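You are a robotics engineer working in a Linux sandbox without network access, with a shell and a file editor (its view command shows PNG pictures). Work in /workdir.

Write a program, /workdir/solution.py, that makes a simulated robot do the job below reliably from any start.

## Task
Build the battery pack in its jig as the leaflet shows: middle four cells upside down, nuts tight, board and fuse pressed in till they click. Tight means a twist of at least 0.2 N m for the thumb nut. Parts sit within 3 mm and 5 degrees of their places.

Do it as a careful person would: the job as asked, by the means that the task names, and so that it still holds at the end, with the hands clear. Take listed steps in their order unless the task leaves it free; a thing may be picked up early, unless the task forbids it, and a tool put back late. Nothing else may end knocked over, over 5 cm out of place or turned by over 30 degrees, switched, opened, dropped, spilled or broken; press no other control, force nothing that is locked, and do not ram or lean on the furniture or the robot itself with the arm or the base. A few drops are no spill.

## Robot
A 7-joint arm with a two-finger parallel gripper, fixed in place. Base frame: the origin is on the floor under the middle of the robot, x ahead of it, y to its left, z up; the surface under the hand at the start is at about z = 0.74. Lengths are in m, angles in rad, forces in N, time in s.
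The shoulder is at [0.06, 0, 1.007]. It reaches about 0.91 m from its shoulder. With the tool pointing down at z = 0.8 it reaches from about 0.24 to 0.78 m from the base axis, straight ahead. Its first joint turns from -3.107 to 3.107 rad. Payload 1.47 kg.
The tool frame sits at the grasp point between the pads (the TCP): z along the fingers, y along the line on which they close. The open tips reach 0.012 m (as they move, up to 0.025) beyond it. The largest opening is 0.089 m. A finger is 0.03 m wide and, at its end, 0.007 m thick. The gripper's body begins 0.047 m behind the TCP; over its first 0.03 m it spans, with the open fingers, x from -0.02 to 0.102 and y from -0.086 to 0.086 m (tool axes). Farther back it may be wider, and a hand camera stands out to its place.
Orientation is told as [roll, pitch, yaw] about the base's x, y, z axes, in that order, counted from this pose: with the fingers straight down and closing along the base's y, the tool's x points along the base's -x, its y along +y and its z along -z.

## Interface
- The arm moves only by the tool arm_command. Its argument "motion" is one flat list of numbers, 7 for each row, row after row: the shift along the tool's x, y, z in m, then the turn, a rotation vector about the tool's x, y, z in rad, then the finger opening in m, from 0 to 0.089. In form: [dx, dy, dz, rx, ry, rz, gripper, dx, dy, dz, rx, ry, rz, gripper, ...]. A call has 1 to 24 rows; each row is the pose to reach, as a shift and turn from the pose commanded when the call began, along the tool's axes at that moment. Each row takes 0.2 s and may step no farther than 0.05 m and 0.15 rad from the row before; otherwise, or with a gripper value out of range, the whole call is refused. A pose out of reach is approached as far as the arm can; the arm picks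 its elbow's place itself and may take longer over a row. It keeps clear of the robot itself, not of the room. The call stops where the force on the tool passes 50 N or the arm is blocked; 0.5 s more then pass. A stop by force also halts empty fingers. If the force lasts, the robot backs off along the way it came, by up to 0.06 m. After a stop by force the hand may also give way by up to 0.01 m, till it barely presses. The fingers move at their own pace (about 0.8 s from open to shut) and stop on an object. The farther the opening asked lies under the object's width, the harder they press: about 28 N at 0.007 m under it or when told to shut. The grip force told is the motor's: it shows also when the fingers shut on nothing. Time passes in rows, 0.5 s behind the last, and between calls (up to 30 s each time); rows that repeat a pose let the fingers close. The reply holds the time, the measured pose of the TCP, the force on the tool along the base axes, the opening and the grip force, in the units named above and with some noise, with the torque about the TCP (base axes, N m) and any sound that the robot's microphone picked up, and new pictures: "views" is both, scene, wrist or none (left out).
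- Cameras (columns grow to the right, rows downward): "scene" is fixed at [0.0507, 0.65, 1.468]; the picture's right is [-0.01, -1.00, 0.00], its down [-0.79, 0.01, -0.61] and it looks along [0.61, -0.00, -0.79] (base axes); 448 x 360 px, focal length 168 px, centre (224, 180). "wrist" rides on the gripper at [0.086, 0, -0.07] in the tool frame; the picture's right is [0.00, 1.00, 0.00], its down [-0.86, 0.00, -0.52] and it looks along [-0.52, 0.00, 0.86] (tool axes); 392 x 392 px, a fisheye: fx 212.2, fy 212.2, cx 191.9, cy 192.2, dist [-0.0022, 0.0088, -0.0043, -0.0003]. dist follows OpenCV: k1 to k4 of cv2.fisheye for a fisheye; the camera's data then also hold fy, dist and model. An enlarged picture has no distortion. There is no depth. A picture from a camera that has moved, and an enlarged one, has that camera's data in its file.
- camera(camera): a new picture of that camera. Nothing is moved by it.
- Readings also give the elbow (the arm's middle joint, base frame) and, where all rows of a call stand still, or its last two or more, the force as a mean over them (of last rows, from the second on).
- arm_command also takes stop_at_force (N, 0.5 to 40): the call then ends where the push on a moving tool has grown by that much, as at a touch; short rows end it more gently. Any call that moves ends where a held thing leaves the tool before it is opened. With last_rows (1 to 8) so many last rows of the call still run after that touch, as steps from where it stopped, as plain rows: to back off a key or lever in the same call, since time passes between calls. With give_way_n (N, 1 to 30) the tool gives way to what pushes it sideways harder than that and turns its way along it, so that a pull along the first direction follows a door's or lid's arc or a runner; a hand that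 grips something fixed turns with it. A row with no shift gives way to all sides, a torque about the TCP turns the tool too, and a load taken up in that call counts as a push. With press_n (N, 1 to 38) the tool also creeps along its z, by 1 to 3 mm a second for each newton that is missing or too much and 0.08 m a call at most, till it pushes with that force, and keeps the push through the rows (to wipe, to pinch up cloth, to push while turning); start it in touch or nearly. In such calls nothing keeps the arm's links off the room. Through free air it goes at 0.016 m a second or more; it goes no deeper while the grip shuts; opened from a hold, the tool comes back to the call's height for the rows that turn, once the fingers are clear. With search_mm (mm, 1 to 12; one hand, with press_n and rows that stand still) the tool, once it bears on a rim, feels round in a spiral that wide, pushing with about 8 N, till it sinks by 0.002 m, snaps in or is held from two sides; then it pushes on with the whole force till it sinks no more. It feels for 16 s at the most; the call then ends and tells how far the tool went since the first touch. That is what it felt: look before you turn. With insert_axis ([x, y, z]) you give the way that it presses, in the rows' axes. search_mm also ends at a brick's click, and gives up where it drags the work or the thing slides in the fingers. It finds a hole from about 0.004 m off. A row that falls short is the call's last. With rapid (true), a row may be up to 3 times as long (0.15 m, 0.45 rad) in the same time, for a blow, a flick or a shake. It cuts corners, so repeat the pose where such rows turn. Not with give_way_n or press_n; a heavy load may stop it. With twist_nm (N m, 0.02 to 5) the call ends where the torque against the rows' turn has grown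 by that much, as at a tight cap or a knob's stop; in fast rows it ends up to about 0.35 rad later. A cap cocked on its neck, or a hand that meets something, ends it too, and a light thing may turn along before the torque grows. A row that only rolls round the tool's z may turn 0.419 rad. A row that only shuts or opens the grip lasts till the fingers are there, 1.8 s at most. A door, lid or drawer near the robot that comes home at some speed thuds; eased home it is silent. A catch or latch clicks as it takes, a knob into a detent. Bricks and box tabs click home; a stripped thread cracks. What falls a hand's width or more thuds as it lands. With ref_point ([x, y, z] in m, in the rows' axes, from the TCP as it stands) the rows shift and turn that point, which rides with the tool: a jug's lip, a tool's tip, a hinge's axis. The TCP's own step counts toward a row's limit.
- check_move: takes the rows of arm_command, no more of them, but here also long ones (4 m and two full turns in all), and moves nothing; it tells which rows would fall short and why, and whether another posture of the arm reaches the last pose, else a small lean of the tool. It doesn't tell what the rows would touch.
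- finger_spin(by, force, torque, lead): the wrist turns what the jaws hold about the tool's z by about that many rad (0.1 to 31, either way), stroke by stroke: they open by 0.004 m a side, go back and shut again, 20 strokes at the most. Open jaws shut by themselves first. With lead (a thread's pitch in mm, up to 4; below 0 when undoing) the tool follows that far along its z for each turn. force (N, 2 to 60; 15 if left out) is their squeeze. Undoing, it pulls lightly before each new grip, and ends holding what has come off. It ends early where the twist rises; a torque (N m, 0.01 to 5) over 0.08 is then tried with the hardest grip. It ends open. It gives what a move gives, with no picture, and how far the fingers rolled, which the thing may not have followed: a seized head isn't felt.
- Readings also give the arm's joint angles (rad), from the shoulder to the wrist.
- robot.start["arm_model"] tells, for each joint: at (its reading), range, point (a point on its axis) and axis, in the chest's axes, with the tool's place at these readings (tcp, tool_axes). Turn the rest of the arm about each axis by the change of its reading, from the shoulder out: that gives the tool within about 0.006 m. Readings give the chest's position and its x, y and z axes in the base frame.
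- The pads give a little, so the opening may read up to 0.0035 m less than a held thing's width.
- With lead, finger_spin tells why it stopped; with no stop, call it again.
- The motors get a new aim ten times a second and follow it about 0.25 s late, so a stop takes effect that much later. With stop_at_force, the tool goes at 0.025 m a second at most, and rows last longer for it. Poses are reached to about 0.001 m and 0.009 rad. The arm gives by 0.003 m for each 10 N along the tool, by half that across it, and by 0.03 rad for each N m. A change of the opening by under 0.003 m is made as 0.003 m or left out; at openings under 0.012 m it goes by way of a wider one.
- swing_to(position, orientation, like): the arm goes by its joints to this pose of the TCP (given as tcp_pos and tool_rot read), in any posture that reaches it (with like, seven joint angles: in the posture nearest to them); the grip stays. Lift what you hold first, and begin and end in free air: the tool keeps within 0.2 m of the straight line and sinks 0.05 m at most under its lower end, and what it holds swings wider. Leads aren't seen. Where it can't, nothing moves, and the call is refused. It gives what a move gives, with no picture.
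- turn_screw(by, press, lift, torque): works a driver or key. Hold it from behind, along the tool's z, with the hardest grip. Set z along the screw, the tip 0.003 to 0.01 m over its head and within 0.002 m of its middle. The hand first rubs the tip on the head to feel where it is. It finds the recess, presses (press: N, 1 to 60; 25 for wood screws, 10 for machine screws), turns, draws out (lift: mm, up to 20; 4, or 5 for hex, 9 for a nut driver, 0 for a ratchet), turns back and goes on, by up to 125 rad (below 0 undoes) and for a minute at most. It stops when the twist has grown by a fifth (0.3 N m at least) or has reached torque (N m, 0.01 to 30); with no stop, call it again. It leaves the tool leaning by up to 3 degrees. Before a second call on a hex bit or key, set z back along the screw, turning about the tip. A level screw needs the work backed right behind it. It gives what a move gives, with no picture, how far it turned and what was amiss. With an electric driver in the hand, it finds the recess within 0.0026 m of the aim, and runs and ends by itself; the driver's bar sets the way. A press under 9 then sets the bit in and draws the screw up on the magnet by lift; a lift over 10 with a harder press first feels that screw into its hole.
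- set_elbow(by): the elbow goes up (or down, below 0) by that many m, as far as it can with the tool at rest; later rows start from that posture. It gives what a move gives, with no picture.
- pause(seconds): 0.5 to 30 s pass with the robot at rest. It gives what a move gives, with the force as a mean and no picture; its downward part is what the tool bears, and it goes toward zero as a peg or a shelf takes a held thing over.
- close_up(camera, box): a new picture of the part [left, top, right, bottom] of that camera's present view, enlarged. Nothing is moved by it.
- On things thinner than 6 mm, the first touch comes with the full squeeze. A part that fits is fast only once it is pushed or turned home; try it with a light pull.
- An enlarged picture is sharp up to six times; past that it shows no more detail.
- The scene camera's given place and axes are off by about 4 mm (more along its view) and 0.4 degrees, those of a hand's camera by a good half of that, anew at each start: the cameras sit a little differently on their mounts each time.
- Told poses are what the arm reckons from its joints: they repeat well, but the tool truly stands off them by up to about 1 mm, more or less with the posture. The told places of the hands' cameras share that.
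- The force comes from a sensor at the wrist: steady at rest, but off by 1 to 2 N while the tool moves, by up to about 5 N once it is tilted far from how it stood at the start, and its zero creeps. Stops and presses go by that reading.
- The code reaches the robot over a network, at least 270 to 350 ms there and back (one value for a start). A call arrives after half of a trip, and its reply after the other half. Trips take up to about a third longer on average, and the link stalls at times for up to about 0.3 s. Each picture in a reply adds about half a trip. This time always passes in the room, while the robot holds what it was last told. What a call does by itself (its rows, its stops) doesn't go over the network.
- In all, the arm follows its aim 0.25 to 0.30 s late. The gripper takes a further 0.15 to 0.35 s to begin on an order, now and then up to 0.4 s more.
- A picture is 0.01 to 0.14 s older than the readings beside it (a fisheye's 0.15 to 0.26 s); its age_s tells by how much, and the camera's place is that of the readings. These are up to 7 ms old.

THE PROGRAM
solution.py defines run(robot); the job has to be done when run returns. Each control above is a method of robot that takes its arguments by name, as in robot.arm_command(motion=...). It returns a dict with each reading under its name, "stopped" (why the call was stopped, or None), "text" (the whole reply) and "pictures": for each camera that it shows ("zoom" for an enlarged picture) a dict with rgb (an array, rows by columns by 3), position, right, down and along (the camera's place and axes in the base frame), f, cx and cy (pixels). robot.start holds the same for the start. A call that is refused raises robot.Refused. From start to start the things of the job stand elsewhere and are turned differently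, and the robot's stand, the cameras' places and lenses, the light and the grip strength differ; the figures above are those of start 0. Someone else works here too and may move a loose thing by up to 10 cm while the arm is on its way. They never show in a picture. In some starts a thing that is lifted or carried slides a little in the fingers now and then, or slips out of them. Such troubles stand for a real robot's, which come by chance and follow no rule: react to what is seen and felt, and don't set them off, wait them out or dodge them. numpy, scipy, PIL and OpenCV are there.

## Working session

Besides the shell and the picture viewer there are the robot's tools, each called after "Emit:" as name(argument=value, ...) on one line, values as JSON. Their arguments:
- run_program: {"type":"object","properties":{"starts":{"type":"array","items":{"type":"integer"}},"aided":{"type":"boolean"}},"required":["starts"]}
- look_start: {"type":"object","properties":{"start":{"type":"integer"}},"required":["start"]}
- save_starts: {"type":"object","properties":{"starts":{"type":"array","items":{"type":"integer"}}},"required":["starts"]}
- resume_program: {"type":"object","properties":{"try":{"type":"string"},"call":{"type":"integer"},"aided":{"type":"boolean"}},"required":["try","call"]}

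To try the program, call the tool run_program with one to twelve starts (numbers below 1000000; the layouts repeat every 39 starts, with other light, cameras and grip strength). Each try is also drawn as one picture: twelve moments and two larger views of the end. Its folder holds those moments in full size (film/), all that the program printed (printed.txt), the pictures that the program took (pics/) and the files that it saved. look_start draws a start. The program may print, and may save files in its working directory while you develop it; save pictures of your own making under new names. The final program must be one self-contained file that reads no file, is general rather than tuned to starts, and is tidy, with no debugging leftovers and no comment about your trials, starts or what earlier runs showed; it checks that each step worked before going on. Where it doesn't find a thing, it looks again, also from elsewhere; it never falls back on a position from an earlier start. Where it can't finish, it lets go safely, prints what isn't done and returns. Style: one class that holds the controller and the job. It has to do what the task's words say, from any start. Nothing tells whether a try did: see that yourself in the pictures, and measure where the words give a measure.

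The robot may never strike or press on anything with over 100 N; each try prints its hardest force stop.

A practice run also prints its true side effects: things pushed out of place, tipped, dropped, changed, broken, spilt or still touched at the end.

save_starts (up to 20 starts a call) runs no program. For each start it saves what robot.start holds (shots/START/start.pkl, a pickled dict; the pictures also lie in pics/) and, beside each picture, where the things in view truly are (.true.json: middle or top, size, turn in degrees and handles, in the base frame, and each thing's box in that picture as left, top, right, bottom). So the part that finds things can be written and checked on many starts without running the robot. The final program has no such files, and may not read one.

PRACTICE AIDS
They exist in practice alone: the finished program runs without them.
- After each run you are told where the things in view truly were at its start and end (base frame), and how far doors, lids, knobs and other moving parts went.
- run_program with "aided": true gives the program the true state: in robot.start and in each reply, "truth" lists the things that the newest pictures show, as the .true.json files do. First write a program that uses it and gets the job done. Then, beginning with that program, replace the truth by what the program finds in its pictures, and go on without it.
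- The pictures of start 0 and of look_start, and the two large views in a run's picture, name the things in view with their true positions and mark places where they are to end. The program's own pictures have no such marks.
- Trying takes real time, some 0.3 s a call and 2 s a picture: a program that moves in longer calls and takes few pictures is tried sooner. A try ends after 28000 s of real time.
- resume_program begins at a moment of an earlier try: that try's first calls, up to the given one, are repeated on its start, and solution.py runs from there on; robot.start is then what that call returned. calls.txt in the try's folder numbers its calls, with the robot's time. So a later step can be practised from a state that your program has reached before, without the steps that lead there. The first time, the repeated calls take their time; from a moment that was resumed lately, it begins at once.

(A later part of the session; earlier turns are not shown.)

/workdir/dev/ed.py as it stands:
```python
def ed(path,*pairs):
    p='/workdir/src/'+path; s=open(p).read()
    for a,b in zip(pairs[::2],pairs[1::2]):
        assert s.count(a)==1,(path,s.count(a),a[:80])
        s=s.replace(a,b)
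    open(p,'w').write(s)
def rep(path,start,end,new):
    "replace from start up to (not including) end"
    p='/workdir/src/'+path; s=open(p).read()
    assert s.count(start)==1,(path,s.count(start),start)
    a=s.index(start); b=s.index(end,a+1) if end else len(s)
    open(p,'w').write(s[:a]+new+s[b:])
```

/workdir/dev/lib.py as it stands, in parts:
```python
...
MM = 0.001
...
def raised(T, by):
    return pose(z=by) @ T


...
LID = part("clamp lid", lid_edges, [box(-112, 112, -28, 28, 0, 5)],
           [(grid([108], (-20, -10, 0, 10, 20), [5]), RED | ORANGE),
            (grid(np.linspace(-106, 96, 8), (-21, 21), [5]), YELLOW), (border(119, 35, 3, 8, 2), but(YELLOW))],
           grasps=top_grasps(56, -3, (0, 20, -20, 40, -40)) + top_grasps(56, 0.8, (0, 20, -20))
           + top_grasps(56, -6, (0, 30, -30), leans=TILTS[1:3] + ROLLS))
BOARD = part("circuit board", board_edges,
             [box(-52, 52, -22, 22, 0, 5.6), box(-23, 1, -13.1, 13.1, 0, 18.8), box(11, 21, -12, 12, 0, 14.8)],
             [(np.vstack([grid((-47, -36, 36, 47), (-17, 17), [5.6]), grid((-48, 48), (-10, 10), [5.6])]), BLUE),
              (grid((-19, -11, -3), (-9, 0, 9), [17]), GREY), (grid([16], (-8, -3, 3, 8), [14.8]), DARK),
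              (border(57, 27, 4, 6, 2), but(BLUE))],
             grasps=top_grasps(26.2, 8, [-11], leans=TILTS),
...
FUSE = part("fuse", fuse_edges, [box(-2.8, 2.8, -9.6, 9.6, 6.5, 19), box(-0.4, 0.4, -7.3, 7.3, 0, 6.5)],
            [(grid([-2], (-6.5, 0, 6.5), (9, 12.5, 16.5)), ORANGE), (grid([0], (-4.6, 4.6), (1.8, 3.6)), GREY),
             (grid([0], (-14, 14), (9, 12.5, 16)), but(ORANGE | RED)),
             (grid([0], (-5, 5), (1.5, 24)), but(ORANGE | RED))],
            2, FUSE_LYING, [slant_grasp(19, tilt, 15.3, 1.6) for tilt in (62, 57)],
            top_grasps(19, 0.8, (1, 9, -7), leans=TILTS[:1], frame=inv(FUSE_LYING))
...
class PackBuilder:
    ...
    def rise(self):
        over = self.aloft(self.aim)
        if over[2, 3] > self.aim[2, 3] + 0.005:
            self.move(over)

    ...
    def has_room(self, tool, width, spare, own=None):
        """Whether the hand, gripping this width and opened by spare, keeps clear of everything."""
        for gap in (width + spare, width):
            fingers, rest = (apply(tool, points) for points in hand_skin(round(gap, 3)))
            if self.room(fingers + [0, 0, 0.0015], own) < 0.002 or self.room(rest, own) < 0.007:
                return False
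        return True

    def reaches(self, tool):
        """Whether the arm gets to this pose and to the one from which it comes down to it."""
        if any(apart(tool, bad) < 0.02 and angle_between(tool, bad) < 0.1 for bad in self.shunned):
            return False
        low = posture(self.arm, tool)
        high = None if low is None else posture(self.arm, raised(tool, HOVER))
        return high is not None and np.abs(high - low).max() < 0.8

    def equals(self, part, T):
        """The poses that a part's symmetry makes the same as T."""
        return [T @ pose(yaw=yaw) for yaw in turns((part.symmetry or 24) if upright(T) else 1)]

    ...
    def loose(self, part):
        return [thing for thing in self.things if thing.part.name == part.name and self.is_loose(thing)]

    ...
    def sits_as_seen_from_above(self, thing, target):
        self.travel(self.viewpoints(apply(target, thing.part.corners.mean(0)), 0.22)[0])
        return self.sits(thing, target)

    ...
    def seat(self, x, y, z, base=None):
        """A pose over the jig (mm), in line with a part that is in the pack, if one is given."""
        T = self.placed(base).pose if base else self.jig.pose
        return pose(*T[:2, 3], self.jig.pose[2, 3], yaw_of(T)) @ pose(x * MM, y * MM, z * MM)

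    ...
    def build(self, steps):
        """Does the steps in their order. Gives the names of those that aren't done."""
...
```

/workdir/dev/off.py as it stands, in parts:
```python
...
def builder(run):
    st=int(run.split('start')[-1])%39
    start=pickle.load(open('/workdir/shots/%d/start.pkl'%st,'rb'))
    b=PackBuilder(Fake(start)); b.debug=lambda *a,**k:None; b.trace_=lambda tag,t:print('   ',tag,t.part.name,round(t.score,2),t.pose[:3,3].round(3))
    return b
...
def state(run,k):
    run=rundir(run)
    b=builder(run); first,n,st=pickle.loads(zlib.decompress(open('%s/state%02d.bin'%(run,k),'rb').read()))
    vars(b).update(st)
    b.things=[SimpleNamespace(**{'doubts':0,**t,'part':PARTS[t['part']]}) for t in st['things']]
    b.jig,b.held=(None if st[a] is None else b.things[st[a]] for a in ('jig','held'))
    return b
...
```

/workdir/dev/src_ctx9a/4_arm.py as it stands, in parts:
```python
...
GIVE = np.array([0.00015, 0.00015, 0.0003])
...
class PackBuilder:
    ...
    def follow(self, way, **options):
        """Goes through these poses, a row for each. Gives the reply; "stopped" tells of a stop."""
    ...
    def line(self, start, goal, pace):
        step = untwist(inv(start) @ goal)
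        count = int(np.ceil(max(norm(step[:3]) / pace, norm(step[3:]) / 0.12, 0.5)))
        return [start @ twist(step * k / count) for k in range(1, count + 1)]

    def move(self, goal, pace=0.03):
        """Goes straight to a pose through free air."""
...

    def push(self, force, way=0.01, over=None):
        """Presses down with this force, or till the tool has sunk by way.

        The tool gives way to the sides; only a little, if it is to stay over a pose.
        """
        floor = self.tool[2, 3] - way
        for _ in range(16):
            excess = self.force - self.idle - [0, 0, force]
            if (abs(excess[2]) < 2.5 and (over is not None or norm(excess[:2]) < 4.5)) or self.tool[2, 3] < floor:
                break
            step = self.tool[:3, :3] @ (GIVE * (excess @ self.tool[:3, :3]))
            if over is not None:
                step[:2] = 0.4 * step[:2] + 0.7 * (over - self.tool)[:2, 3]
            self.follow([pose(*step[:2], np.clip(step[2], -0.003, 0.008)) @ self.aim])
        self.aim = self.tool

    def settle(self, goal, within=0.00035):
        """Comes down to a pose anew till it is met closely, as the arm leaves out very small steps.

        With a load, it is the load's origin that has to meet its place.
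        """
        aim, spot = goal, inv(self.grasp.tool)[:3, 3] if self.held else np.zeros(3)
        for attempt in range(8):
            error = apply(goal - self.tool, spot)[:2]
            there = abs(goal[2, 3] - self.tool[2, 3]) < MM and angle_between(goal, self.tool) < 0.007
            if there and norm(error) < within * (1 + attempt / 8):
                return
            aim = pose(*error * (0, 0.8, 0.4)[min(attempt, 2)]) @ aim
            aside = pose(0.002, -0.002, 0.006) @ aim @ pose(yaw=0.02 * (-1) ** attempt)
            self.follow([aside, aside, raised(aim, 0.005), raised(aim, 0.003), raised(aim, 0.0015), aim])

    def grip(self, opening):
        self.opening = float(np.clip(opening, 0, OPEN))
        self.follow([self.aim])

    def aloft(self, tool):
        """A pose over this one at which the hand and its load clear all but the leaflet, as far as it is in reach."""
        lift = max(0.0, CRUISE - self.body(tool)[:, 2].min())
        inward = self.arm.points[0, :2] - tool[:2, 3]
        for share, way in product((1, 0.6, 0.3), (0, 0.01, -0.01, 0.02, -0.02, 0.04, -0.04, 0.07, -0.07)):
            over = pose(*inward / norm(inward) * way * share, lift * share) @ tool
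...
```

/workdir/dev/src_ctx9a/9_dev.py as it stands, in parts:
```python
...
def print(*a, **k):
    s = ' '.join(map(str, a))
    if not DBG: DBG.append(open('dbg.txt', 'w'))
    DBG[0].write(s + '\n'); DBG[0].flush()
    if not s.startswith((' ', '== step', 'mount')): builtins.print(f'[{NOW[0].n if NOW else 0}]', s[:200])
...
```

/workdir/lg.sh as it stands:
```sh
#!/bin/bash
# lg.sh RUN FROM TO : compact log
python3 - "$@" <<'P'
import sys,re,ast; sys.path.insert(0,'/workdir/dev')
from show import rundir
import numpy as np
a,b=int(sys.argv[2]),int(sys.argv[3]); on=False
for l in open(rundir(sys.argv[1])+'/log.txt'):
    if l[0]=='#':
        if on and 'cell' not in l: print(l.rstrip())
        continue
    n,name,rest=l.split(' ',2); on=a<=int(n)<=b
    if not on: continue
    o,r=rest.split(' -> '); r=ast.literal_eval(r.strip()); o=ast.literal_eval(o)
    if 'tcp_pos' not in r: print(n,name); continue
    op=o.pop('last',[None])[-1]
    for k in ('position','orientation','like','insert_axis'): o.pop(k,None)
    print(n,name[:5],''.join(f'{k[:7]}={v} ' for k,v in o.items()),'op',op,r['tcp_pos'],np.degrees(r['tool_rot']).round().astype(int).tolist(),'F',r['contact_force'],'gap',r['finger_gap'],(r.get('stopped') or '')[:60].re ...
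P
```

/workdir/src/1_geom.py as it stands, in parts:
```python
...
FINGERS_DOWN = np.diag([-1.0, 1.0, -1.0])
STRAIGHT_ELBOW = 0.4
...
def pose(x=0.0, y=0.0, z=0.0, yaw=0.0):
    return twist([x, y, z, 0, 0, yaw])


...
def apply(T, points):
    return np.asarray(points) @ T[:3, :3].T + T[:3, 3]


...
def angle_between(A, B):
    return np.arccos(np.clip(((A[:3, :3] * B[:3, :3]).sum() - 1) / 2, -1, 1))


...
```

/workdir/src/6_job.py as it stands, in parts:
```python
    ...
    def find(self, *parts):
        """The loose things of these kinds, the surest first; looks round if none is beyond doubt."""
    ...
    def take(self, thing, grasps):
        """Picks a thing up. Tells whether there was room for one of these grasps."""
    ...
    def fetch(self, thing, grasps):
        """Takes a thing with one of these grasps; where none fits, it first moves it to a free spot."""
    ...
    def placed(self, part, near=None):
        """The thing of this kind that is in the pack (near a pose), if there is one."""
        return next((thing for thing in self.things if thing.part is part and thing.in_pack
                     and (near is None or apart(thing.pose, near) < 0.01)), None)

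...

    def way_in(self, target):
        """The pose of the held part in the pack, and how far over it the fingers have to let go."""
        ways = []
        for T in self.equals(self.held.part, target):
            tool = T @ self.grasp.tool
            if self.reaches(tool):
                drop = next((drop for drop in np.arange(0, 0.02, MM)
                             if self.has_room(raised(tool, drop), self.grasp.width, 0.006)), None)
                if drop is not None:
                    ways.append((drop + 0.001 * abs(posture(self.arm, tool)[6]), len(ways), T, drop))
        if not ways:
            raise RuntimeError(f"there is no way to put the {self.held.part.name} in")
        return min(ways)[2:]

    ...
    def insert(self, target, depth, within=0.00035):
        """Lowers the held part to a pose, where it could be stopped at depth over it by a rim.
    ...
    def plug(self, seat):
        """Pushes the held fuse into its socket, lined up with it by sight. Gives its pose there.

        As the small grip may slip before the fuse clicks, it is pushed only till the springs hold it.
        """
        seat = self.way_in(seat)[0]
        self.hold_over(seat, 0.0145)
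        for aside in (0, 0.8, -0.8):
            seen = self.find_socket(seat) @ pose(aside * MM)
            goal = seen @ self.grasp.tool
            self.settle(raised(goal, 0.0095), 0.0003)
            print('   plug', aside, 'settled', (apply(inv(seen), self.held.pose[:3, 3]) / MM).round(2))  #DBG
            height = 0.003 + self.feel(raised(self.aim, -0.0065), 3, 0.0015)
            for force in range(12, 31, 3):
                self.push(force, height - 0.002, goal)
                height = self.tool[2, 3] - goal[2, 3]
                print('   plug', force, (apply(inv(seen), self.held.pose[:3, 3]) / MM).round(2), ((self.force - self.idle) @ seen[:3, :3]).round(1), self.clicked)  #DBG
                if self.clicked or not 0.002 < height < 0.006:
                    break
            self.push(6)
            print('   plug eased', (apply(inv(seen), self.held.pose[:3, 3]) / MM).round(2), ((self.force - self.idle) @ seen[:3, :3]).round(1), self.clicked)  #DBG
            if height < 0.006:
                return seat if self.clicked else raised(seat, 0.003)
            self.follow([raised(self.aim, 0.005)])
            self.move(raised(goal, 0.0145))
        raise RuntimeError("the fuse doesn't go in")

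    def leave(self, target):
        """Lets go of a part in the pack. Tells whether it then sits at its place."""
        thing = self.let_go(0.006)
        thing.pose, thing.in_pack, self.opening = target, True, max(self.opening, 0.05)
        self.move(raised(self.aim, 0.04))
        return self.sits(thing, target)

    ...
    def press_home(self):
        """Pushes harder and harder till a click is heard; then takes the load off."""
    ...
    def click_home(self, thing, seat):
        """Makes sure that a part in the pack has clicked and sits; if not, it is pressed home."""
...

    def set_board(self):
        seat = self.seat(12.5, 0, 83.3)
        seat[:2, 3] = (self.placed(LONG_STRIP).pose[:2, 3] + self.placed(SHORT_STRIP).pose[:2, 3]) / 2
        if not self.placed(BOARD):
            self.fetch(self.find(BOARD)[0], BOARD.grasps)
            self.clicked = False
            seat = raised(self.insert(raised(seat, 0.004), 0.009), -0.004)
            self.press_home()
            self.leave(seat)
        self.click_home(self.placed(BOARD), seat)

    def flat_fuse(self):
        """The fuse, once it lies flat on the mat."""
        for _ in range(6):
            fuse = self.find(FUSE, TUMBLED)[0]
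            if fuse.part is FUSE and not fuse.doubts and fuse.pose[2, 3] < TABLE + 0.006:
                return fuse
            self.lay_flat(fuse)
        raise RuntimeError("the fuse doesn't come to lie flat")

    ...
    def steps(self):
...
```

View /workdir/pics/a.png

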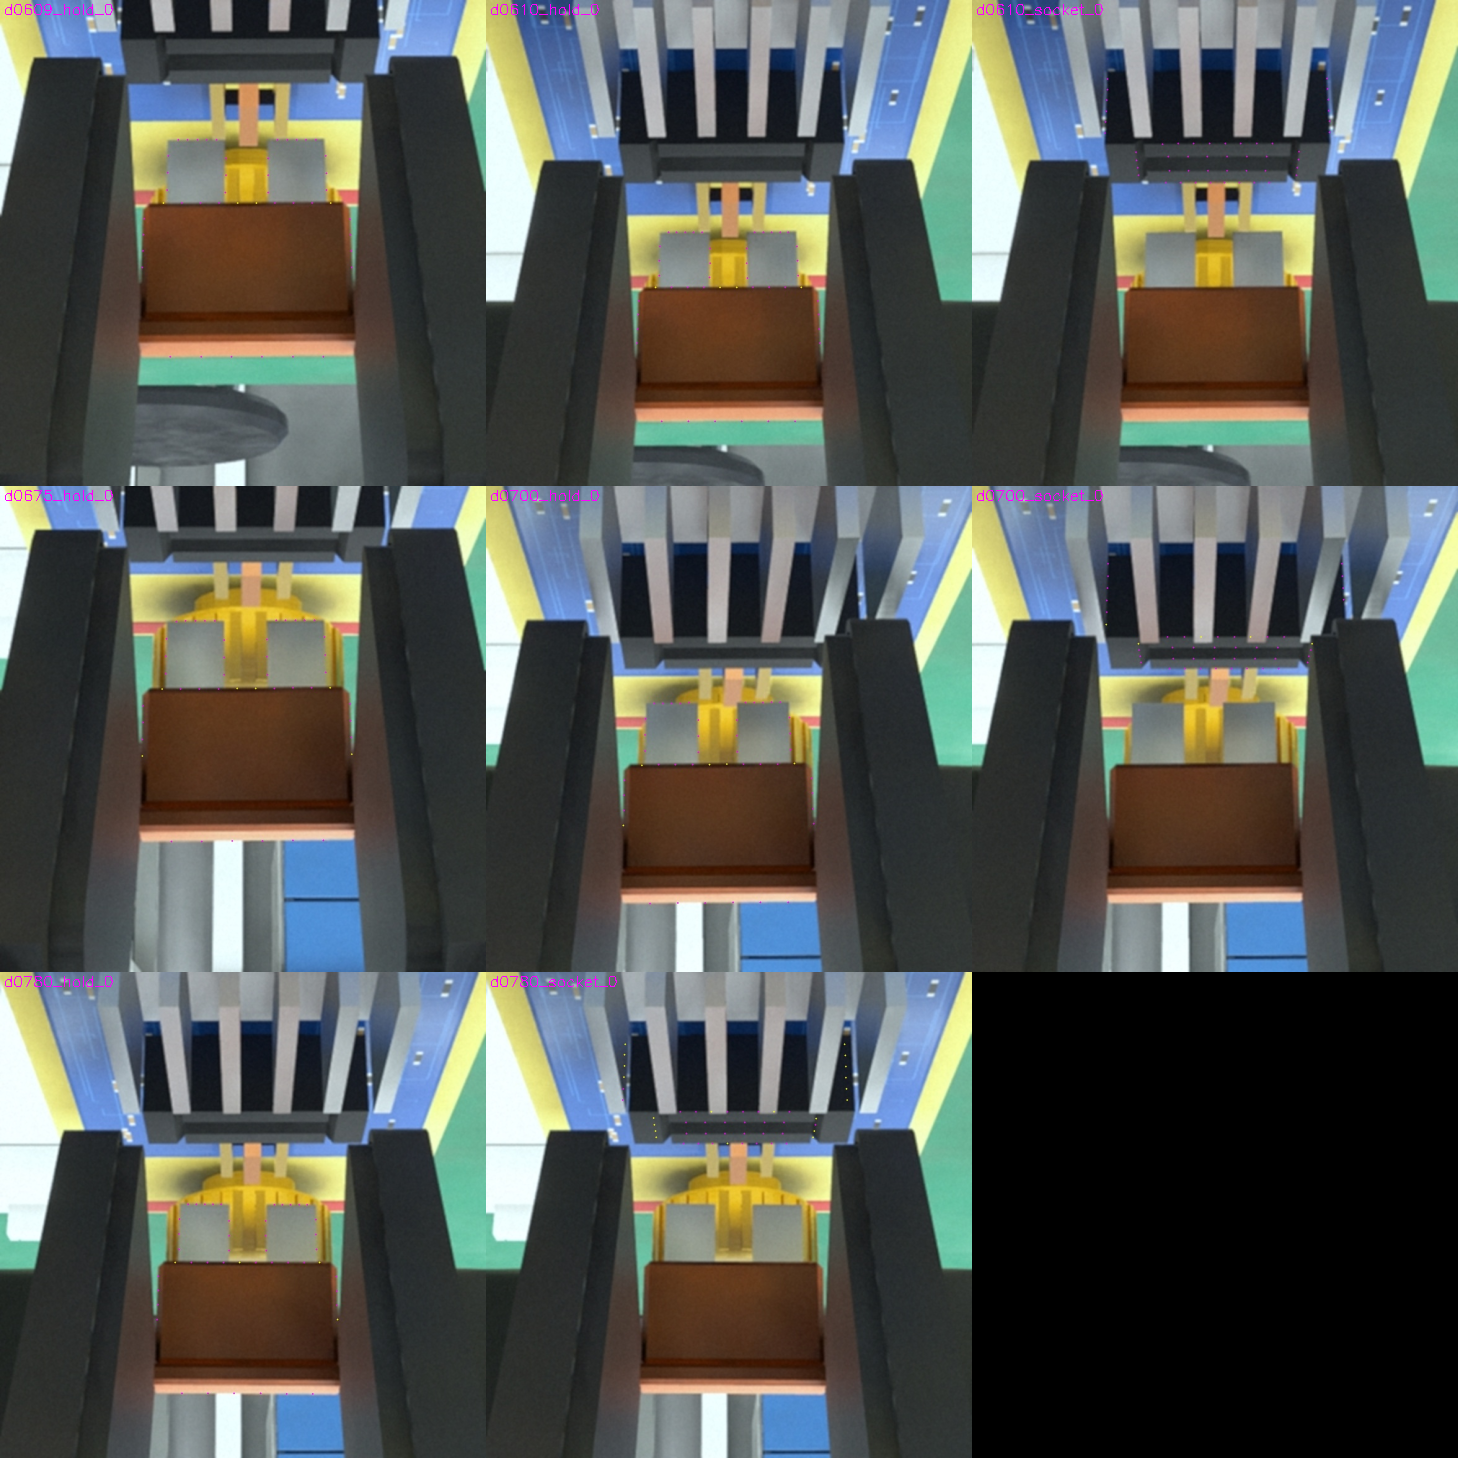

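```bash
cd /workdir; grep -c REFUSED runs/02[78]*/dbg.txt runs/032*/dbg.txt | grep -v ":0"; grep -h -B1 -A1 "REFUSED" runs/02[78]*/dbg.txt runs/032*/dbg.txt | cut -c1-120 | head -70; grep "^58[3-7] \|^65[1-4] " runs/032_start55/log.txt | grep -o "^[0-9]* [a-z_]*\|'joint angles': [^]]*\|'like': [^]]*\|'position': [^]]*"; sed -n 1,235p src/1_geom.py | grep -n "" | sed -n '95,235p'
```

```text
runs/027_start1/dbg.txt:2
runs/027_start13/dbg.txt:2
runs/027_start14/dbg.txt:2
runs/027_start16/dbg.txt:3
runs/027_start18/dbg.txt:3
runs/027_start19/dbg.txt:1
runs/027_start4/dbg.txt:2
runs/027_start5/dbg.txt:3
runs/027_start6/dbg.txt:1
runs/027_start8/dbg.txt:1
runs/028_start39/dbg.txt:3
runs/028_start40/dbg.txt:1
runs/028_start41/dbg.txt:2
runs/028_start45/dbg.txt:2
runs/028_start46/dbg.txt:2
runs/028_start47/dbg.txt:2
runs/028_start48/dbg.txt:1
runs/028_start51/dbg.txt:2
runs/028_start52/dbg.txt:2
runs/028_start54/dbg.txt:2
runs/032_start41/dbg.txt:2
runs/032_start43/dbg.txt:4
runs/032_start46/dbg.txt:2
runs/032_start53/dbg.txt:2
runs/032_start55/dbg.txt:11
runs/032_start56/dbg.txt:1
runs/032_start57/dbg.txt:1
runs/032_start78/dbg.txt:2
runs/032_start91/dbg.txt:1
cell 6: the lying cell slipped out of the fingers
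  REFUSED 178 swing_to it found no way there; nothing moved
  [182] hold lying cell share 0.58 change [-0.1  0.1 -0. ] [-0.  -0.1  0. ] at [0.4131 0.3464 0.8678] | vs round cell [-
--
== step 21 fuse call 593 t 1395.2 cpu 57
  REFUSED 603 swing_to it found no way there; nothing moved
   plug 0 settled [-0.26 -0.17  9.92]
--
== step 6 cell 6 call 134 t 239.3 cpu 15
  REFUSED 162 swing_to it found no way there; nothing moved
   insert lying cell drop 0.011 probe 0 0 short -0.0002
--
== step 8 cell 8 call 213 t 380.7 cpu 20
  REFUSED 241 swing_to it found no way there; nothing moved
  [245] hold lying cell share 0.67 change [ 2.1 -0.2  2.6] [ 0.3 -4.2  0. ] at [0.4305 0.3998 0.8638] | vs round cell [-
--
== step 6 cell 6 call 135 t 255.2 cpu 17
  REFUSED 163 swing_to it found no way there; nothing moved
  [167] hold lying cell share 0.82 change [ 0.7  0.2 -2. ] [-0.6 -1.2 -0. ] at [0.3425 0.4162 0.8698] | vs round cell [ 
--
  [227] hold cell share 0.79 change [ 2.1  0.1 -2.4] [-0.7 -0.5  0. ] at [0.2791 0.2603 0.8133] | vs round cell [0.1 0.3
  REFUSED 241 swing_to it found no way there; nothing moved
   insert lying cell drop 0.01 probe 0 0 short 0.0088
--
== step 6 cell 6 call 151 t 273.5 cpu 18
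  REFUSED 179 swing_to it found no way there; nothing moved
   insert lying cell drop 0.01 probe 0 0 short 0.0001
--
  [240] hold cell share 0.80 change [ 2.2  0.1 -1. ] [-0.5 -0.3  0. ] at [0.2604 0.3402 0.8125] | vs round cell [-0.6  0
  REFUSED 259 swing_to it found no way there; nothing moved
   insert lying cell drop 0.01 probe 0 0 short 0.0082
--
== step 21 fuse call 553 t 1348.2 cpu 45
  REFUSED 563 swing_to it found no way there; nothing moved
   plug 0 settled [ 0.31 -0.09  9.69]
--
== step 6 cell 6 call 137 t 258.8 cpu 17
  REFUSED 166 swing_to it found no way there; nothing moved
   insert lying cell drop 0.01 probe 0 0 short 0.0001
== step 7 cell 7 call 176 t 338.2 cpu 19
  REFUSED 195 swing_to it found no way there; nothing moved
   insert lying cell drop 0.0 probe 0 0 short -0.0003
== step 8 cell 8 call 215 t 420.0 cpu 22
  REFUSED 244 swing_to it found no way there; nothing moved
   insert lying cell drop 0.01 probe 0 0 short 0.0005
--
== step 8 cell 8 call 211 t 391.0 cpu 19
  REFUSED 239 swing_to it found no way there; nothing moved
   insert lying cell drop 0.01 probe 0 0 short -0.0006
--
== step 5 cell 5 call 97 t 170.8 cpu 14
  REFUSED 124 swing_to it found no way there; nothing moved
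   insert lying cell drop 0.0 probe 0 0 short -0.0
== step 6 cell 6 call 135 t 243.1 cpu 16
  REFUSED 145 swing_to it found no way there; nothing moved
   insert lying cell drop 0.01 probe 0 0 short -0.0002
--
== step 6 cell 6 call 139 t 261.2 cpu 17
  REFUSED 167 swing_to it found no way there; nothing moved
   insert lying cell drop 0.01 probe 0 0 short 0.0001
== step 7 cell 7 call 177 t 339.4 cpu 22
  REFUSED 186 swing_to it found no way there; nothing moved
   insert lying cell drop 0.0 probe 0 0 short -0.0001
== step 8 cell 8 call 215 t 425.1 cpu 26
  REFUSED 243 swing_to it found no way there; nothing moved
   insert lying cell drop 0.01 probe 0 0 short -0.0
--
  [231] hold cell share 0.76 change [ 1.2 -0.  -2.8] [-0.9 -0.4  0.1] at [0.2993 0.2607 0.8136] | vs round cell [-0.7  0
  REFUSED 250 swing_to it found no way there; nothing moved
   insert lying cell drop 0.01 probe 0 0 short 0.0002
583 arm_command
'joint angles': [2.55, -1.674, -1.888, 2.697, 0.204, -1.365, -1.648
584 arm_command
'joint angles': [2.539, -1.508, -1.47, 2.74, 0.654, -1.388, -1.662
585 close_up
586 swing_to
'position': [0.407, 0.251, 0.923
'like': [2.241, -1.815, -1.429, 2.922, 0.559, -1.333, -2.543
'joint angles': [2.206, -1.662, -1.461, 2.941, 0.527, -1.251, -2.4
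587 swing_to
'position': [0.4, 0.203, 0.902
'like': [0.079, -0.101, -0.014, 2.599, 1.277, 1.115, -2.412
'joint angles': [0.122, -0.105, -0.056, 2.601, 1.274, 1.11, -2.41
651 arm_command
'joint angles': [0.991, 0.428, 0.024, 1.695, -0.527, 1.192, -1.11
652 close_up
653 swing_to
'position': [0.409, 0.336, 0.924
'like': [1.11, 0.086, -0.021, 2.24, -1.062, 1.046, 0.685
'joint angles': [1.133, 0.086, -0.044, 2.243, -1.063, 1.044, 0.686
654 swing_to
'position': [0.382, 0.26, 0.902
'like': [0.953, -0.234, 0.031, 2.737, -1.676, 0.801, 2.384
'joint angles': [0.942, -0.234, 0.045, 2.737, -1.674, 0.803, 2.384
95:    """A solid, given in mm: its middle, half sizes and the radius of its upright edges, in m."""
96:    low, high = np.array([x0, y0, z0]) * MM, np.array([x1, y1, z1]) * MM
97:    return (low + high) / 2, (high - low) / 2, rounding * MM
98:
99:
100:def distance_to(solid, points):
101:    middle, half, rounding = solid
102:    q = np.abs(points - middle) - half
103:    x, y, z = q[:, 0] + rounding, q[:, 1] + rounding, q[:, 2]
104:    side = np.hypot(np.maximum(x, 0), np.maximum(y, 0)) + np.minimum(np.maximum(x, y), 0) - rounding
105:    return np.hypot(np.maximum(side, 0), np.maximum(z, 0)) + np.minimum(np.maximum(side, z), 0)
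106:
107:
108:def hides(solid, eye, points):
109:    """Which of the points the solid hides from the eye."""
110:    middle, half, rounding = solid
111:    half = half - np.array([rounding, rounding, 0]) * 0.15
112:    way = points - eye + 1e-12
113:    a, b = (middle - half - eye) / way, (middle + half - eye) / way
114:    enter, leave = np.minimum(a, b).max(-1), np.maximum(a, b).min(-1)
115:    return (enter < leave) & (enter > 0) & (enter < 1 - MM / norm(way, axis=-1))
116:
117:
118:def skin(solid, spacing):
119:    """Points spread over a solid's faces."""
120:    middle, half, _ = solid
121:    axes = [np.linspace(-h, h, int(np.ceil(2 * h / spacing)) + 1) for h in half]
122:    points = np.stack(np.meshgrid(*axes), -1).reshape(-1, 3)
123:    return points[(np.abs(points) > half - 1e-9).any(1)] + middle
124:
125:
126:# ---------------------------------------------------------------- the hand
127:
128:def tip_of(gap):
129:    """How far the fingertips, which swing on links, reach beyond the TCP at this opening."""
130:    return np.sqrt(0.055 ** 2 - (gap / 2 - 0.009) ** 2) - 0.030
131:
132:
133:def hand_solids(gap):
134:    """The fingers (first four), their links and the gripper's body, in the tool frame."""
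135:    h, t = gap / 2 / MM, tip_of(gap) / MM
136:    solids = []
137:    for width, thick, z0, z1 in ((15, 7, t - 18, t), (16, 11, t - 40, t - 18),
138:                                 (18, 24, t - 58, t - 40), (20, 42, -77, t - 58)):
139:        solids += [box(-width, width, h, h + thick, z0, z1), box(-width, width, -h - thick, -h, z0, z1)]
140:    return solids + [box(-22, 22, -50, 50, -77, -42), box(-38, 38, -55, 55, -170, -52)]
141:
142:
143:@lru_cache(maxsize=None)
144:def hand_skin(gap):
145:    """Points on the fingers, and points on the rest of the hand, its camera and the wrist."""
146:    solids = hand_solids(gap)
147:    rest = [skin(s, 0.011) for s in solids[4:-1]]
148:    rest += [skin(s, 0.016) for s in (solids[-1], box(55, 104, -28, 28, -120, -55))]
149:    rest += [skin(box(-45, 45, -45, 45, -210, -170), 0.03), skin(box(-62, 62, -70, 70, -300, -210), 0.04)]
150:    return np.vstack([skin(s, 0.004) for s in solids[:4]]), np.vstack(rest)
151:
152:
153:def top_grasps(width, height, alongs=(0,), headings=(0, np.pi), leans=((0, 0),), frame=np.eye(4), deep=10):
154:    """Grasps from above, with the fingers' lowest point at this height in a frame of the part (mm).
155:
156:    A grasp is the tool's pose in the part's frame and the width between the pads. A lean is a tilt
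157:    and a roll, in degrees. The pads' lowest mm, by deep, are centred on the place along the frame's x.
158:    """
159:    grasps, tip = [], tip_of(width * MM) / MM
160:    for (tilt, roll), along, heading in product(leans, alongs, headings):
161:        tool = tool_pose(0, 0, 0, heading, tilt) @ twist([0, 0, 0, np.radians(roll), 0, 0])
162:        pad = apply(tool, grid(range(-15, 16), [0], tip - np.arange(20)))
163:        middle = pad[pad[:, 2] < pad[:, 2].min() + deep * MM].mean(0)
164:        lowest = apply(tool, grid((-15, 15), (-width / 2, width / 2), [tip]))[:, 2].min()
165:        shift = np.array([along, 0, height]) * MM - [*middle[:2], lowest]
166:        grasps.append(SimpleNamespace(tool=frame @ pose(*shift) @ tool, width=width * MM))
167:    return grasps
168:
169:
170:def slant_grasp(width, tilt, height, depth, frame=np.eye(4)):
171:    """A grasp by one corner of the fingers, which allows a quarter turn between lying and standing.
172:
173:    With the part LYING, the tool has this tilt, and the corner is its lowest point: at this height
174:    on the part's z axis and by depth below it (mm).
175:    """
176:    tool = tool_pose(0, 0, 0, np.pi if tilt > 0 else 0, tilt)
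177:    corner = apply(tool, [-np.sign(tilt) * 0.015, 0, tip_of(width * MM)])
178:    shift = np.array([height, 0, -depth]) * MM - corner
179:    return SimpleNamespace(tool=frame @ inv(LYING) @ pose(*shift) @ tool, width=width * MM)
180:
181:
182:def fingertips_at(point, heading, tilt=0):
183:    """The tool's pose at which the shut fingers' lowest edge is at this point."""
184:    tool = tool_pose(0, 0, 0, heading, tilt)
185:    return pose(*point - apply(tool, [-np.sign(tilt) * 0.015, 0, tip_of(0)])) @ tool
186:
187:
188:LYING = pitch(90)
189:
190:
191:# ---------------------------------------------------------------- the arm
192:
193:def arm_of(start):
194:    """The arm's joints and its tool, in the base frame, at the readings of the arm's model."""
195:    model, chest, tool = start["arm_model"], pose(*start["chest position"]), np.eye(4)
196:    chest[:3, :3] = Rotation.from_matrix(np.transpose(start["chest axes"])).as_matrix()
197:    tool[:3, :3], tool[:3, 3] = Rotation.from_matrix(np.transpose(model["tool_axes"])).as_matrix(), model["tcp"]
198:    return SimpleNamespace(at=np.array(model["at"]), range=np.array(model["range"]), tool=chest @ tool,
199:                           points=apply(chest, model["point"]), axes=model["axis"] @ chest[:3, :3].T)
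200:
201:
202:def forward(arm, joints):
203:    """The tool's pose at these joint angles, and a point and the direction of each joint's axis."""
204:    T, points, axes = np.eye(4), [], []
205:    for point, axis, angle in zip(arm.points, arm.axes, joints - arm.at):
206:        points.append(apply(T, point))
207:        axes.append(T[:3, :3] @ axis)
208:        step = twist([0, 0, 0, *axis * angle])
209:        step[:3, 3] = point - step[:3, :3] @ point
210:        T = T @ step
211:    return T @ arm.tool, np.array(points), np.array(axes)
212:
213:
214:def posture(arm, tool):
215:    """Joint angles for a pose: elbow up, well within their ranges and clear of the robot's mast; else None."""
216:    wrist = apply(tool, [0, 0, -0.25]) - arm.points[1]
217:    if norm(wrist) > 0.74 or norm(wrist[:2]) < 0.2:
218:        return None
219:    azimuth = np.arctan2(wrist[1], wrist[0])
220:    joints = np.array([azimuth, 0.1, 0, 1.9, 0, 1.1, wrap(azimuth - heading_of(tool))])
221:    for round_ in range(40):
222:        reached, points, axes = forward(arm, joints)
223:        error = np.r_[tool[:3, 3] - reached[:3, 3], 0.3 * untwist(tool @ inv(reached))[3:]]
224:        J = np.r_[np.cross(axes, reached[:3, 3] - points).T, 0.3 * axes.T]
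225:        solve = J.T @ inv(J @ J.T + 1e-4 * np.eye(6))
226:        ease = -joints * [0, 0, 0.5, 0, 0.1, 0, 0] * (round_ < 25)
227:        step = solve @ (error - J @ ease) + ease
228:        joints += step * min(1, 0.4 / (np.abs(step).max() + 1e-9))
229:        joints[6] = wrap(joints[6])
230:        if np.abs(step).max() < 0.003:
231:            break
232:    within = (joints > arm.range[:, 0] + 0.15).all() and (joints < arm.range[:, 1] - 0.15).all()
233:    links = np.vstack([np.linspace(points[3], points[5], 8), np.linspace(points[6], tool[:3, 3], 5)])
234:    clear = norm(links[:, :2] - MAST, axis=1).min() > 0.11
235:    return joints if norm(error) < MM and within and clear and joints[3] > STRAIGHT_ELBOW + 0.25 else None
```

```bash
cd /workdir/dev; cat > e1.py <<'P'
from off import *
import ast
n=0
rad=[]
for d in sorted(glob.glob('/workdir/runs/02[78]*_start*')+glob.glob('/workdir/runs/032_start*')):
    b=None
    for l in open(d+'/log.txt'):
        if ' swing_to ' in l:
            k,_,rest=l.split(' ',2); o,r=rest.split(' -> '); o=ast.literal_eval(o); r=ast.literal_eval(r)
            n+=1; e=np.array(r['joint angles'])-o['like']
            T=pose(*o['position']); T[:3,:3]=Rotation.from_euler('xyz',o['orientation']).as_matrix()@FINGERS_DOWN
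            w=norm(apply(T,[0,0,-0.25])[:2]-[0.06,0]); rad.append((o['like'][3],w,np.abs(e).max()))
            if np.abs(e).max()>0.3: print(d[-12:],k,o['position'],np.degrees(o['orientation']).round(),np.round(o['like'],2),np.round(r['joint angles'],2),round(w,3))
print(n); rad=np.array(rad)
for lo in (2.5,2.6,2.7,2.8,2.85,2.9,2.95): m=rad[:,0]>lo; print(lo,m.sum(),(rad[m,2]>0.3).sum())
b=builder('start16'); print(b.arm.range)
P
python3 e1.py; grep -n "MAST\|STRAIGHT_ELBOW" ../src/1_geom.py
```

```text
/027_start13 164 [0.414, 0.398, 0.95] [  0. -30.  90.] [0.73 0.03 0.01 2.19 0.64 0.66 1.85] [0.4  0.03 0.34 2.19 0.63 0.65 1.86] 0.447
s/027_start5 187 [0.127, 0.445, 0.971] [ 17. -13. -67.] [ 1.6  -0.   -0.01  2.05 -0.39  1.22 -0.26] [ 1.16  0.    0.44  2.05 -0.39  1.22 -0.26] 0.466
s/027_start6 154 [0.265, 0.28, 0.904] [  0.  60. 150.] [ 1.5   0.02 -0.01  2.44 -0.91  1.42  2.53] [ 1.2   0.02  0.29  2.44 -0.92  1.42  2.54] 0.389
s/027_start6 191 [0.265, 0.28, 0.904] [ -0.  60. 150.] [ 1.5   0.02 -0.01  2.44 -0.91  1.42  2.53] [ 1.16  0.03  0.33  2.44 -0.92  1.43  2.53] 0.389
/028_start41 196 [0.157, 0.51, 0.902] [  0. -30.  90.] [1.4  0.02 0.01 2.43 0.44 0.19 2.56] [1.08 0.02 0.33 2.43 0.44 0.19 2.56] 0.397
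/028_start45 189 [0.265, 0.28, 0.904] [  0.  60. 150.] [ 1.5   0.02 -0.01  2.44 -0.91  1.42  2.53] [ 1.17  0.03  0.33  2.44 -0.92  1.42  2.54] 0.389
/028_start51 636 [0.362, 0.284, 0.894] [  0.  59. 162.] [ 1.21 -0.01 -0.    2.53 -1.28  1.11  2.43] [ 0.79 -0.01  0.41  2.53 -1.29  1.11  2.44] 0.362
/028_start52 166 [0.413, 0.399, 0.95] [  0. -30.  90.] [0.73 0.03 0.01 2.19 0.65 0.66 1.84] [0.41 0.03 0.34 2.19 0.64 0.65 1.85] 0.447
/032_start41 221 [0.157, 0.51, 0.902] [  0. -30.  90.] [1.39 0.02 0.01 2.43 0.44 0.19 2.56] [1.08 0.02 0.32 2.43 0.42 0.19 2.58] 0.397
/032_start57 176 [0.138, 0.489, 0.902] [  0. -30. 105.] [ 1.42 -0.04 -0.02  2.46  0.72  0.32  2.07] [ 1.11 -0.04  0.29  2.45  0.74  0.32  2.05] 0.384
2788
2.5 109 1
2.6 46 0
2.7 10 0
2.8 7 0
2.85 3 0
2.9 2 0
2.95 0 0
[[-3.054  3.054]
 [-2.025  2.059]
 [-3.054  3.054]
 [-0.052  3.159]
 [-3.054  3.054]
 [-1.658  3.107]
 [-3.054  3.054]]
22:STRAIGHT_ELBOW = 0.4
23:MAST = np.array([-0.11, 0.19])
234:    clear = norm(links[:, :2] - MAST, axis=1).min() > 0.11
235:    return joints if norm(error) < MM and within and clear and joints[3] > STRAIGHT_ELBOW + 0.25 else None
```

```bash
cd /workdir/dev; cat > e1.py <<'P'
from off import *
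import ast
L=[]
for d in sorted(glob.glob('/workdir/runs/02[78]*_start*')+glob.glob('/workdir/runs/032_start*')):
    for l in open(d+'/log.txt'):
        if ' swing_to ' in l:
            k,_,rest=l.split(' ',2); o,r=rest.split(' -> '); o=ast.literal_eval(o); r=ast.literal_eval(r)
            T=pose(*o['position']); T[:3,:3]=Rotation.from_euler('xyz',o['orientation']).as_matrix()@FINGERS_DOWN
            w=norm(apply(T,[0,0,-0.25])[:2]-[0.06,0]); L.append(o['like']+[w])
            if abs(o['like'][2])>0.3 or o['like'][1]<-0.8 or o['like'][5]<0.1 or w<0.24: print(d[-12:],k,o['position'],np.degrees(o['orientation']).round(),np.round(o['like'],2),round(w,3))
print(np.percentile(L,[0,0.2,1,50,99,99.8,100],axis=0).round(2))
P
python3 e1.py
```

```text
/027_start13 528 [0.324, 0.311, 0.911] [   0.   46. -150.] [ 0.03 -0.57  0.85  2.94 -0.54 -0.2   1.02] 0.246
/027_start16 555 [0.413, 0.302, 0.899] [   0.   59. -140.] [ 0.72  0.14  0.01  2.87  0.02 -0.91 -0.  ] 0.249
/027_start16 564 [0.425, 0.321, 0.945] [ -20.   38. -169.] [ 0.75 -0.19 -0.02  2.69  0.06 -0.1   0.35] 0.318
s/027_start4 462 [0.567, 0.118, 0.921] [  -0.   49. -165.] [ 0.17  0.04 -0.    2.64 -0.19 -0.4   0.11] 0.331
s/027_start4 472 [0.559, 0.147, 0.949] [   1.   44. -163.] [ 0.24 -0.08  0.04  2.58 -0.03 -0.12  0.02] 0.348
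/028_start51 515 [0.724, 0.24, 0.894] [   0.   60. -169.] [ 0.55  0.66 -0.1   1.95  0.42 -0.52 -0.18] 0.493
/028_start51 532 [0.724, 0.24, 0.894] [   0.   60. -169.] [ 0.55  0.66 -0.1   1.95  0.42 -0.52 -0.18] 0.493
/028_start51 545 [0.767, 0.275, 0.894] [   0.   46. -146.] [ 0.16  0.72  0.28  1.6   0.43  0.06 -0.71] 0.585
/028_start51 561 [0.753, 0.281, 0.894] [  -0.   46. -164.] [ 0.52  0.68 -0.17  1.69 -0.19 -0.02  0.34] 0.569
/028_start54 594 [0.622, 0.231, 0.9] [   0.   54. -155.] [ 0.32  0.36  0.03  2.36 -0.13 -0.53  0.06] 0.404
/032_start43 492 [0.559, 0.146, 0.95] [   0.   44. -164.] [ 0.22 -0.09  0.06  2.58 -0.07 -0.12  0.06] 0.348
/032_start55 576 [0.412, 0.299, 0.899] [  -0.   59. -132.] [ 2.49 -1.61 -1.44  2.75  0.68 -1.35 -1.81] 0.25
/032_start55 586 [0.407, 0.251, 0.923] [ 54.  51. -72.] [ 2.24 -1.82 -1.43  2.92  0.56 -1.33 -2.54] 0.205
[[-1.07 -1.82 -1.44  0.65 -2.15 -1.35 -2.86  0.21]
 [-0.98 -0.46 -0.13  0.66 -1.61 -0.45 -2.78  0.27]
 [-0.74 -0.46 -0.1   0.74 -1.13  0.19 -2.66  0.33]
 [ 0.79  0.2  -0.    1.96 -0.    1.04  0.09  0.51]
 [ 1.73  1.04  0.09  2.64  1.01  1.86  2.71  0.7 ]
 [ 1.82  1.1   0.18  2.81  1.49  2.23  2.83  0.71]
 [ 2.49  1.16  0.85  2.94  1.96  2.31  2.87  0.71]]
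```

```bash
cd /workdir; grep "measure fuse" runs/032_start46/fits.txt | cut -c1-150; grep "measure upper" runs/032_start78/fits.txt | cut -c1-150; ./lg.sh 32.78 372 380 | cut -c1-170; cd dev; cat > e1.py <<'P'
from off import *
for run in ('32.55','32.44','32.50','32.56'):
    b=state(run,21); 
    f=b.loose(FUSE)[0]; b.held=f
    for g in FUSE.grasps:
        b.grasp=g; seat=b.seat(16,0,91.6,BOARD)
        print(run,[(b.reaches(T@g.tool),next((d for d in np.arange(0,0.02,MM) if b.has_room(raised(T@g.tool,d),g.width,0.006)),None)) for T in b.equals(FUSE,seat)])
P
python3 e1.py
```

```text
  [529] measure fuse share 1.00 change [-1.4  1.4  0. ] [-0.  0.  3.] at [0.6013 0.0886 0.7421]
  [540] measure fuse share 1.00 change [-3.4 -2.   0. ] [ 0.   0.  -8.5] at [0.6183 0.0719 0.7421]
  [543] measure fuse share 1.00 change [0.1 0.  0. ] [ 0.  -0.  -0.1] at [0.6184 0.0719 0.7421]
  [561] measure fuse share 1.00 change [-2.3  1.7  0. ] [0. 0. 0.] at [0.2799 0.3205 0.7421]
  [572] measure fuse share 1.00 change [-1.9  0.4  0. ] [ 0.  0. -1.] at [0.3385 0.2995 0.7421]
  [367] measure upper cell holder share 1.00 change [0.1 0.1 0. ] [0. 0. 0.] at [0.5382 0.0187 0.7471] | vs upper cell h [-0.8  0.7  0.1] tilt 0
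  [372] measure upper cell holder share 0.99 change [1.  0.1 0.1] [ 0. -0. -0.] at [0.5392 0.0188 0.7471] | vs upper cell h [0.2 0.8 0.1] tilt 0
  [382] measure upper cell holder share 1.00 change [ 0.4 -0.   0.1] [ 0. -0.  0.] at [ 0.5468 -0.0106  0.7471] | vs upper cell h [-0.2  0.4  0.1] til
  [385] measure upper cell holder share 0.99 change [-0.1 -0.2  0.1] [0. 0. 0.] at [ 0.5467 -0.0108  0.7471] | vs upper cell h [-0.3  0.2  0.1] tilt 0
372 close_up
373 arm_c rows=5  op 0.069 [0.5386, 0.0191, 0.7932] [0, 0, -48] F [-0.2, -0.3, -0.2] gap 0.0689  
374 arm_c stop_at=6 rows=10  op 0.069 [0.54, 0.0193, 0.7736] [0, 0, -48] F [0.2, 0.1, 0.7] gap 0.0689 STOP 10: changed by as much  
375 arm_c stop_at=3 rows=4  op 0.069 [0.5396, 0.0189, 0.7735] [0, 0, -49] F [-0.3, -0.1, 0.9] gap 0.0689 STOP 2: changed by as much a 
376 arm_c rows=2  op 0.069 [0.5391, 0.0185, 0.8333] [0, 0, -48] F [-0.3, -0.4, -0.3] gap 0.0689  
377 arm_c rows=3  op 0.069 [0.5388, 0.0187, 0.8944] [0, 0, -48] F [0.1, -0.1, -0.4] gap 0.0689  
378 arm_c rows=1  op 0.089 [0.5388, 0.0188, 0.894] [0, 0, -48] F [0.1, 0.0, -0.5] gap 0.0889  
379 camera
380 arm_c rows=3  op 0.089 [0.5479, -0.014, 0.8676] [1, 15, -48] F [-0.6, -1.5, 0.1] gap 0.0889  
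32.55 [(np.True_, np.float64(0.011)), (np.True_, np.float64(0.0))]
32.55 [(np.True_, np.float64(0.013000000000000001)), (np.True_, np.float64(0.0))]
32.44 [(np.True_, np.float64(0.01)), (np.True_, np.float64(0.0))]
32.44 [(np.True_, np.float64(0.013000000000000001)), (np.True_, np.float64(0.0))]
32.50 [(np.True_, np.float64(0.011)), (np.True_, np.float64(0.0))]
32.50 [(np.True_, np.float64(0.013000000000000001)), (np.True_, np.float64(0.0))]
32.56 [(np.True_, np.float64(0.01)), (np.True_, np.float64(0.0))]
32.56 [(np.True_, np.float64(0.013000000000000001)), (np.True_, np.float64(0.0))]
```

```bash
cd /workdir; mkdir -p dev/src_ctx10a; cp src/* dev/src_ctx10a/; cat dev/ed.py; cat > dev/e.py <<'P'
from ed import *
ed('1_geom.py','''    within = (joints > arm.range[:, 0] + 0.15).all() and (joints < arm.range[:, 1] - 0.15).all()
''','''    within = (joints > arm.range[:, 0] + 0.15).all() and (joints < arm.range[:, 1] - 0.15).all()
    elbow_up = abs(joints[2]) < 0.6 and joints[3] > STRAIGHT_ELBOW + 0.25
''','''within and clear and joints[3] > STRAIGHT_ELBOW + 0.25 else None''','''within and elbow_up and clear else None''')
rep('4_arm.py','    def push(self','    def grip(self','''    def push(self, force, way=0.01, over=None):
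        """Presses down with this force, or till the tool has sunk by way.

        The tool gives way to the sides; only a little, if it is to stay over a pose. A load that is
        far too great is taken off straight back along the arm's strain.
        """
        floor = self.tool[2, 3] - way
        for _ in range(16):
            excess = self.force - self.idle - [0, 0, force]
            if (abs(excess[2]) < 2.5 and (over is not None or norm(excess[:2]) < 4.5)) or self.tool[2, 3] < floor:
                break
            step = self.tool[:3, :3] @ (GIVE * (excess @ self.tool[:3, :3]))
            if over is not None:
                step[:2] = 0.4 * step[:2] + 0.7 * (over - self.tool)[:2, 3]
            step[2] = np.clip(step[2], -0.003, 0.008)
            if excess[2] > 8:
                strain = (self.tool - self.aim)[:3, 3]
                step = max(step, strain * excess[2] / (force + excess[2]), key=lambda step: step[2])
            aim = pose(*step) @ self.aim
            if not self.follow(self.line(self.aim, aim, 0.015))["stopped"]:
                self.aim = aim

    def settle(self, goal, within=0.00035):
        """Comes down to a pose anew till it is met closely, as the arm leaves out very small steps.

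        With a load, it is the load's origin that has to meet its place.
        """
        aim, spot, self.idle = goal, inv(self.grasp.tool)[:3, 3] if self.held else np.zeros(3), self.force
        for attempt in range(8):
            error = apply(goal - self.tool, spot)[:2]
            there = abs(goal[2, 3] - self.tool[2, 3]) < MM and angle_between(goal, self.tool) < 0.007
            if there and norm(error) < within * (1 + attempt / 8):
                return
            aim = pose(*error * (0, 0.8, 0.4)[min(attempt, 2)]) @ aim
            aside = pose(0.002, -0.002, 0.006) @ aim @ pose(yaw=0.02 * (-1) ** attempt)
            self.follow([aside, aside, raised(aim, 0.005), raised(aim, 0.003), raised(aim, 0.0015), aim])
            if self.force[2] > self.idle[2] + 5:
                self.aim = aim
                self.move(raised(aim, 0.01))
                raise RuntimeError("the hand met something where there should be room")

''')
ed('6_job.py','''    def way_in(self, target):
        """The pose of the held part in the pack, and how far over it the fingers have to let go."""
''','''    def way_in(self, target, most=0.02):
        """The pose of the held part in the pack, and how far over it, under most, the fingers have to let go."""
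''','np.arange(0, 0.02, MM)','np.arange(0, most, MM)','seat = self.way_in(seat)[0]','seat = self.way_in(seat, 0.004)[0]')
rep('6_job.py','    def set_board(self','    def flat_fuse','''    def set_board(self):
        """Presses the board in. It clicks only in line with the lid; if it hasn't, it is put in anew."""
        lid, board = self.placed(LID), self.placed(BOARD)
        if not board:
            self.fetch(self.find(BOARD)[0], BOARD.grasps)
        elif not self.clicked:
            self.sits_as_seen_from_above(lid, lid.pose)
            self.take(board, BOARD.grasps)
        seat = self.seat(12.5, 0, 83.3, LID)
        if self.held:
            self.clicked = False
            seat = raised(self.insert(raised(seat, 0.004), 0.009), -0.004)
            self.press_home()
            self.leave(seat)
        self.click_home(self.placed(BOARD), seat)

''')
P
cd dev; python3 e.py; cd ..; cat mk.py; ls dev/h*.py; cat dev/h9.py 2>/dev/null | head -30; ./mk.py --from 32.58 20
```

```text
def ed(path,*pairs):
    p='/workdir/src/'+path; s=open(p).read()
    for a,b in zip(pairs[::2],pairs[1::2]):
        assert s.count(a)==1,(path,s.count(a),a[:80])
        s=s.replace(a,b)
    open(p,'w').write(s)
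def rep(path,start,end,new):
    "replace from start up to (not including) end"
    p='/workdir/src/'+path; s=open(p).read()
    assert s.count(start)==1,(path,s.count(start),start)
    a=s.index(start); b=s.index(end,a+1) if end else len(s)
    open(p,'w').write(s[:a]+new+s[b:])
#!/usr/bin/env python3
"mk.py [--from RUN STEP] [--last K] [--hook FILE] : dev build"
import sys,glob,base64,pickle,zlib,subprocess
sys.path.insert(0,'/workdir/dev')
from show import rundir
a=sys.argv[1:]
lib=''.join(open(f).read() for f in sorted(glob.glob('/workdir/src/[1-6]_*.py')))
open('/workdir/dev/lib.py','w').write(lib)
s=lib+open('/workdir/src/9_dev.py').read()
if '--from' in a:
    i=a.index('--from'); run=rundir(a[i+1])
    raw=open('%s/state%02d.bin'%(run,int(a[i+2])),'rb').read()
    print('resume',run.split('/')[-1],'call',pickle.loads(zlib.decompress(raw))[1])
    s=s.replace('RESUME = None','RESUME = %r'%base64.b64encode(raw))
if '--last' in a: s=s.replace('LAST = None','LAST = %d'%int(a[a.index('--last')+1]))
if '--skip' in a: s=s.replace('SKIP = ()','SKIP = '+a[a.index('--skip')+1])
if '--tries' in a: s=s.replace('ATTEMPTS = 7','ATTEMPTS = '+a[a.index('--tries')+1])
if '--once' in a: s=s.replace('ATTEMPTS = 7','ATTEMPTS = 1')
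if '--hook' in a: s+='\n'+open(a[a.index('--hook')+1]).read()+'\nHOOK = hook\n'
open('/workdir/solution.py','w').write(s); compile(s,'solution.py','exec'); print('ok',len(s.splitlines()))
dev/h1.py
dev/h2.py
dev/h3.py
dev/h4.py
dev/h5.py
dev/h6.py
dev/h7.py
resume 032_start58 call 514
ok 2094
```

```bash
cd /workdir; cat > dev/h8.py <<'P'
def hook(b):
    seat, n = b.seat, []
    def off(x, y, z, base=None):
        if base is LID and not n:
            n.append(1); return seat(x + 1.4, y + 1.6, z, base)
        return seat(x, y, z, base)
    b.seat = off
    print(b.build(b.steps()[20:]))
    b.rise()
P
./mk.py --from 32.58 20 --hook dev/h8.py
```

```text
resume 032_start58 call 514
ok 2106
```

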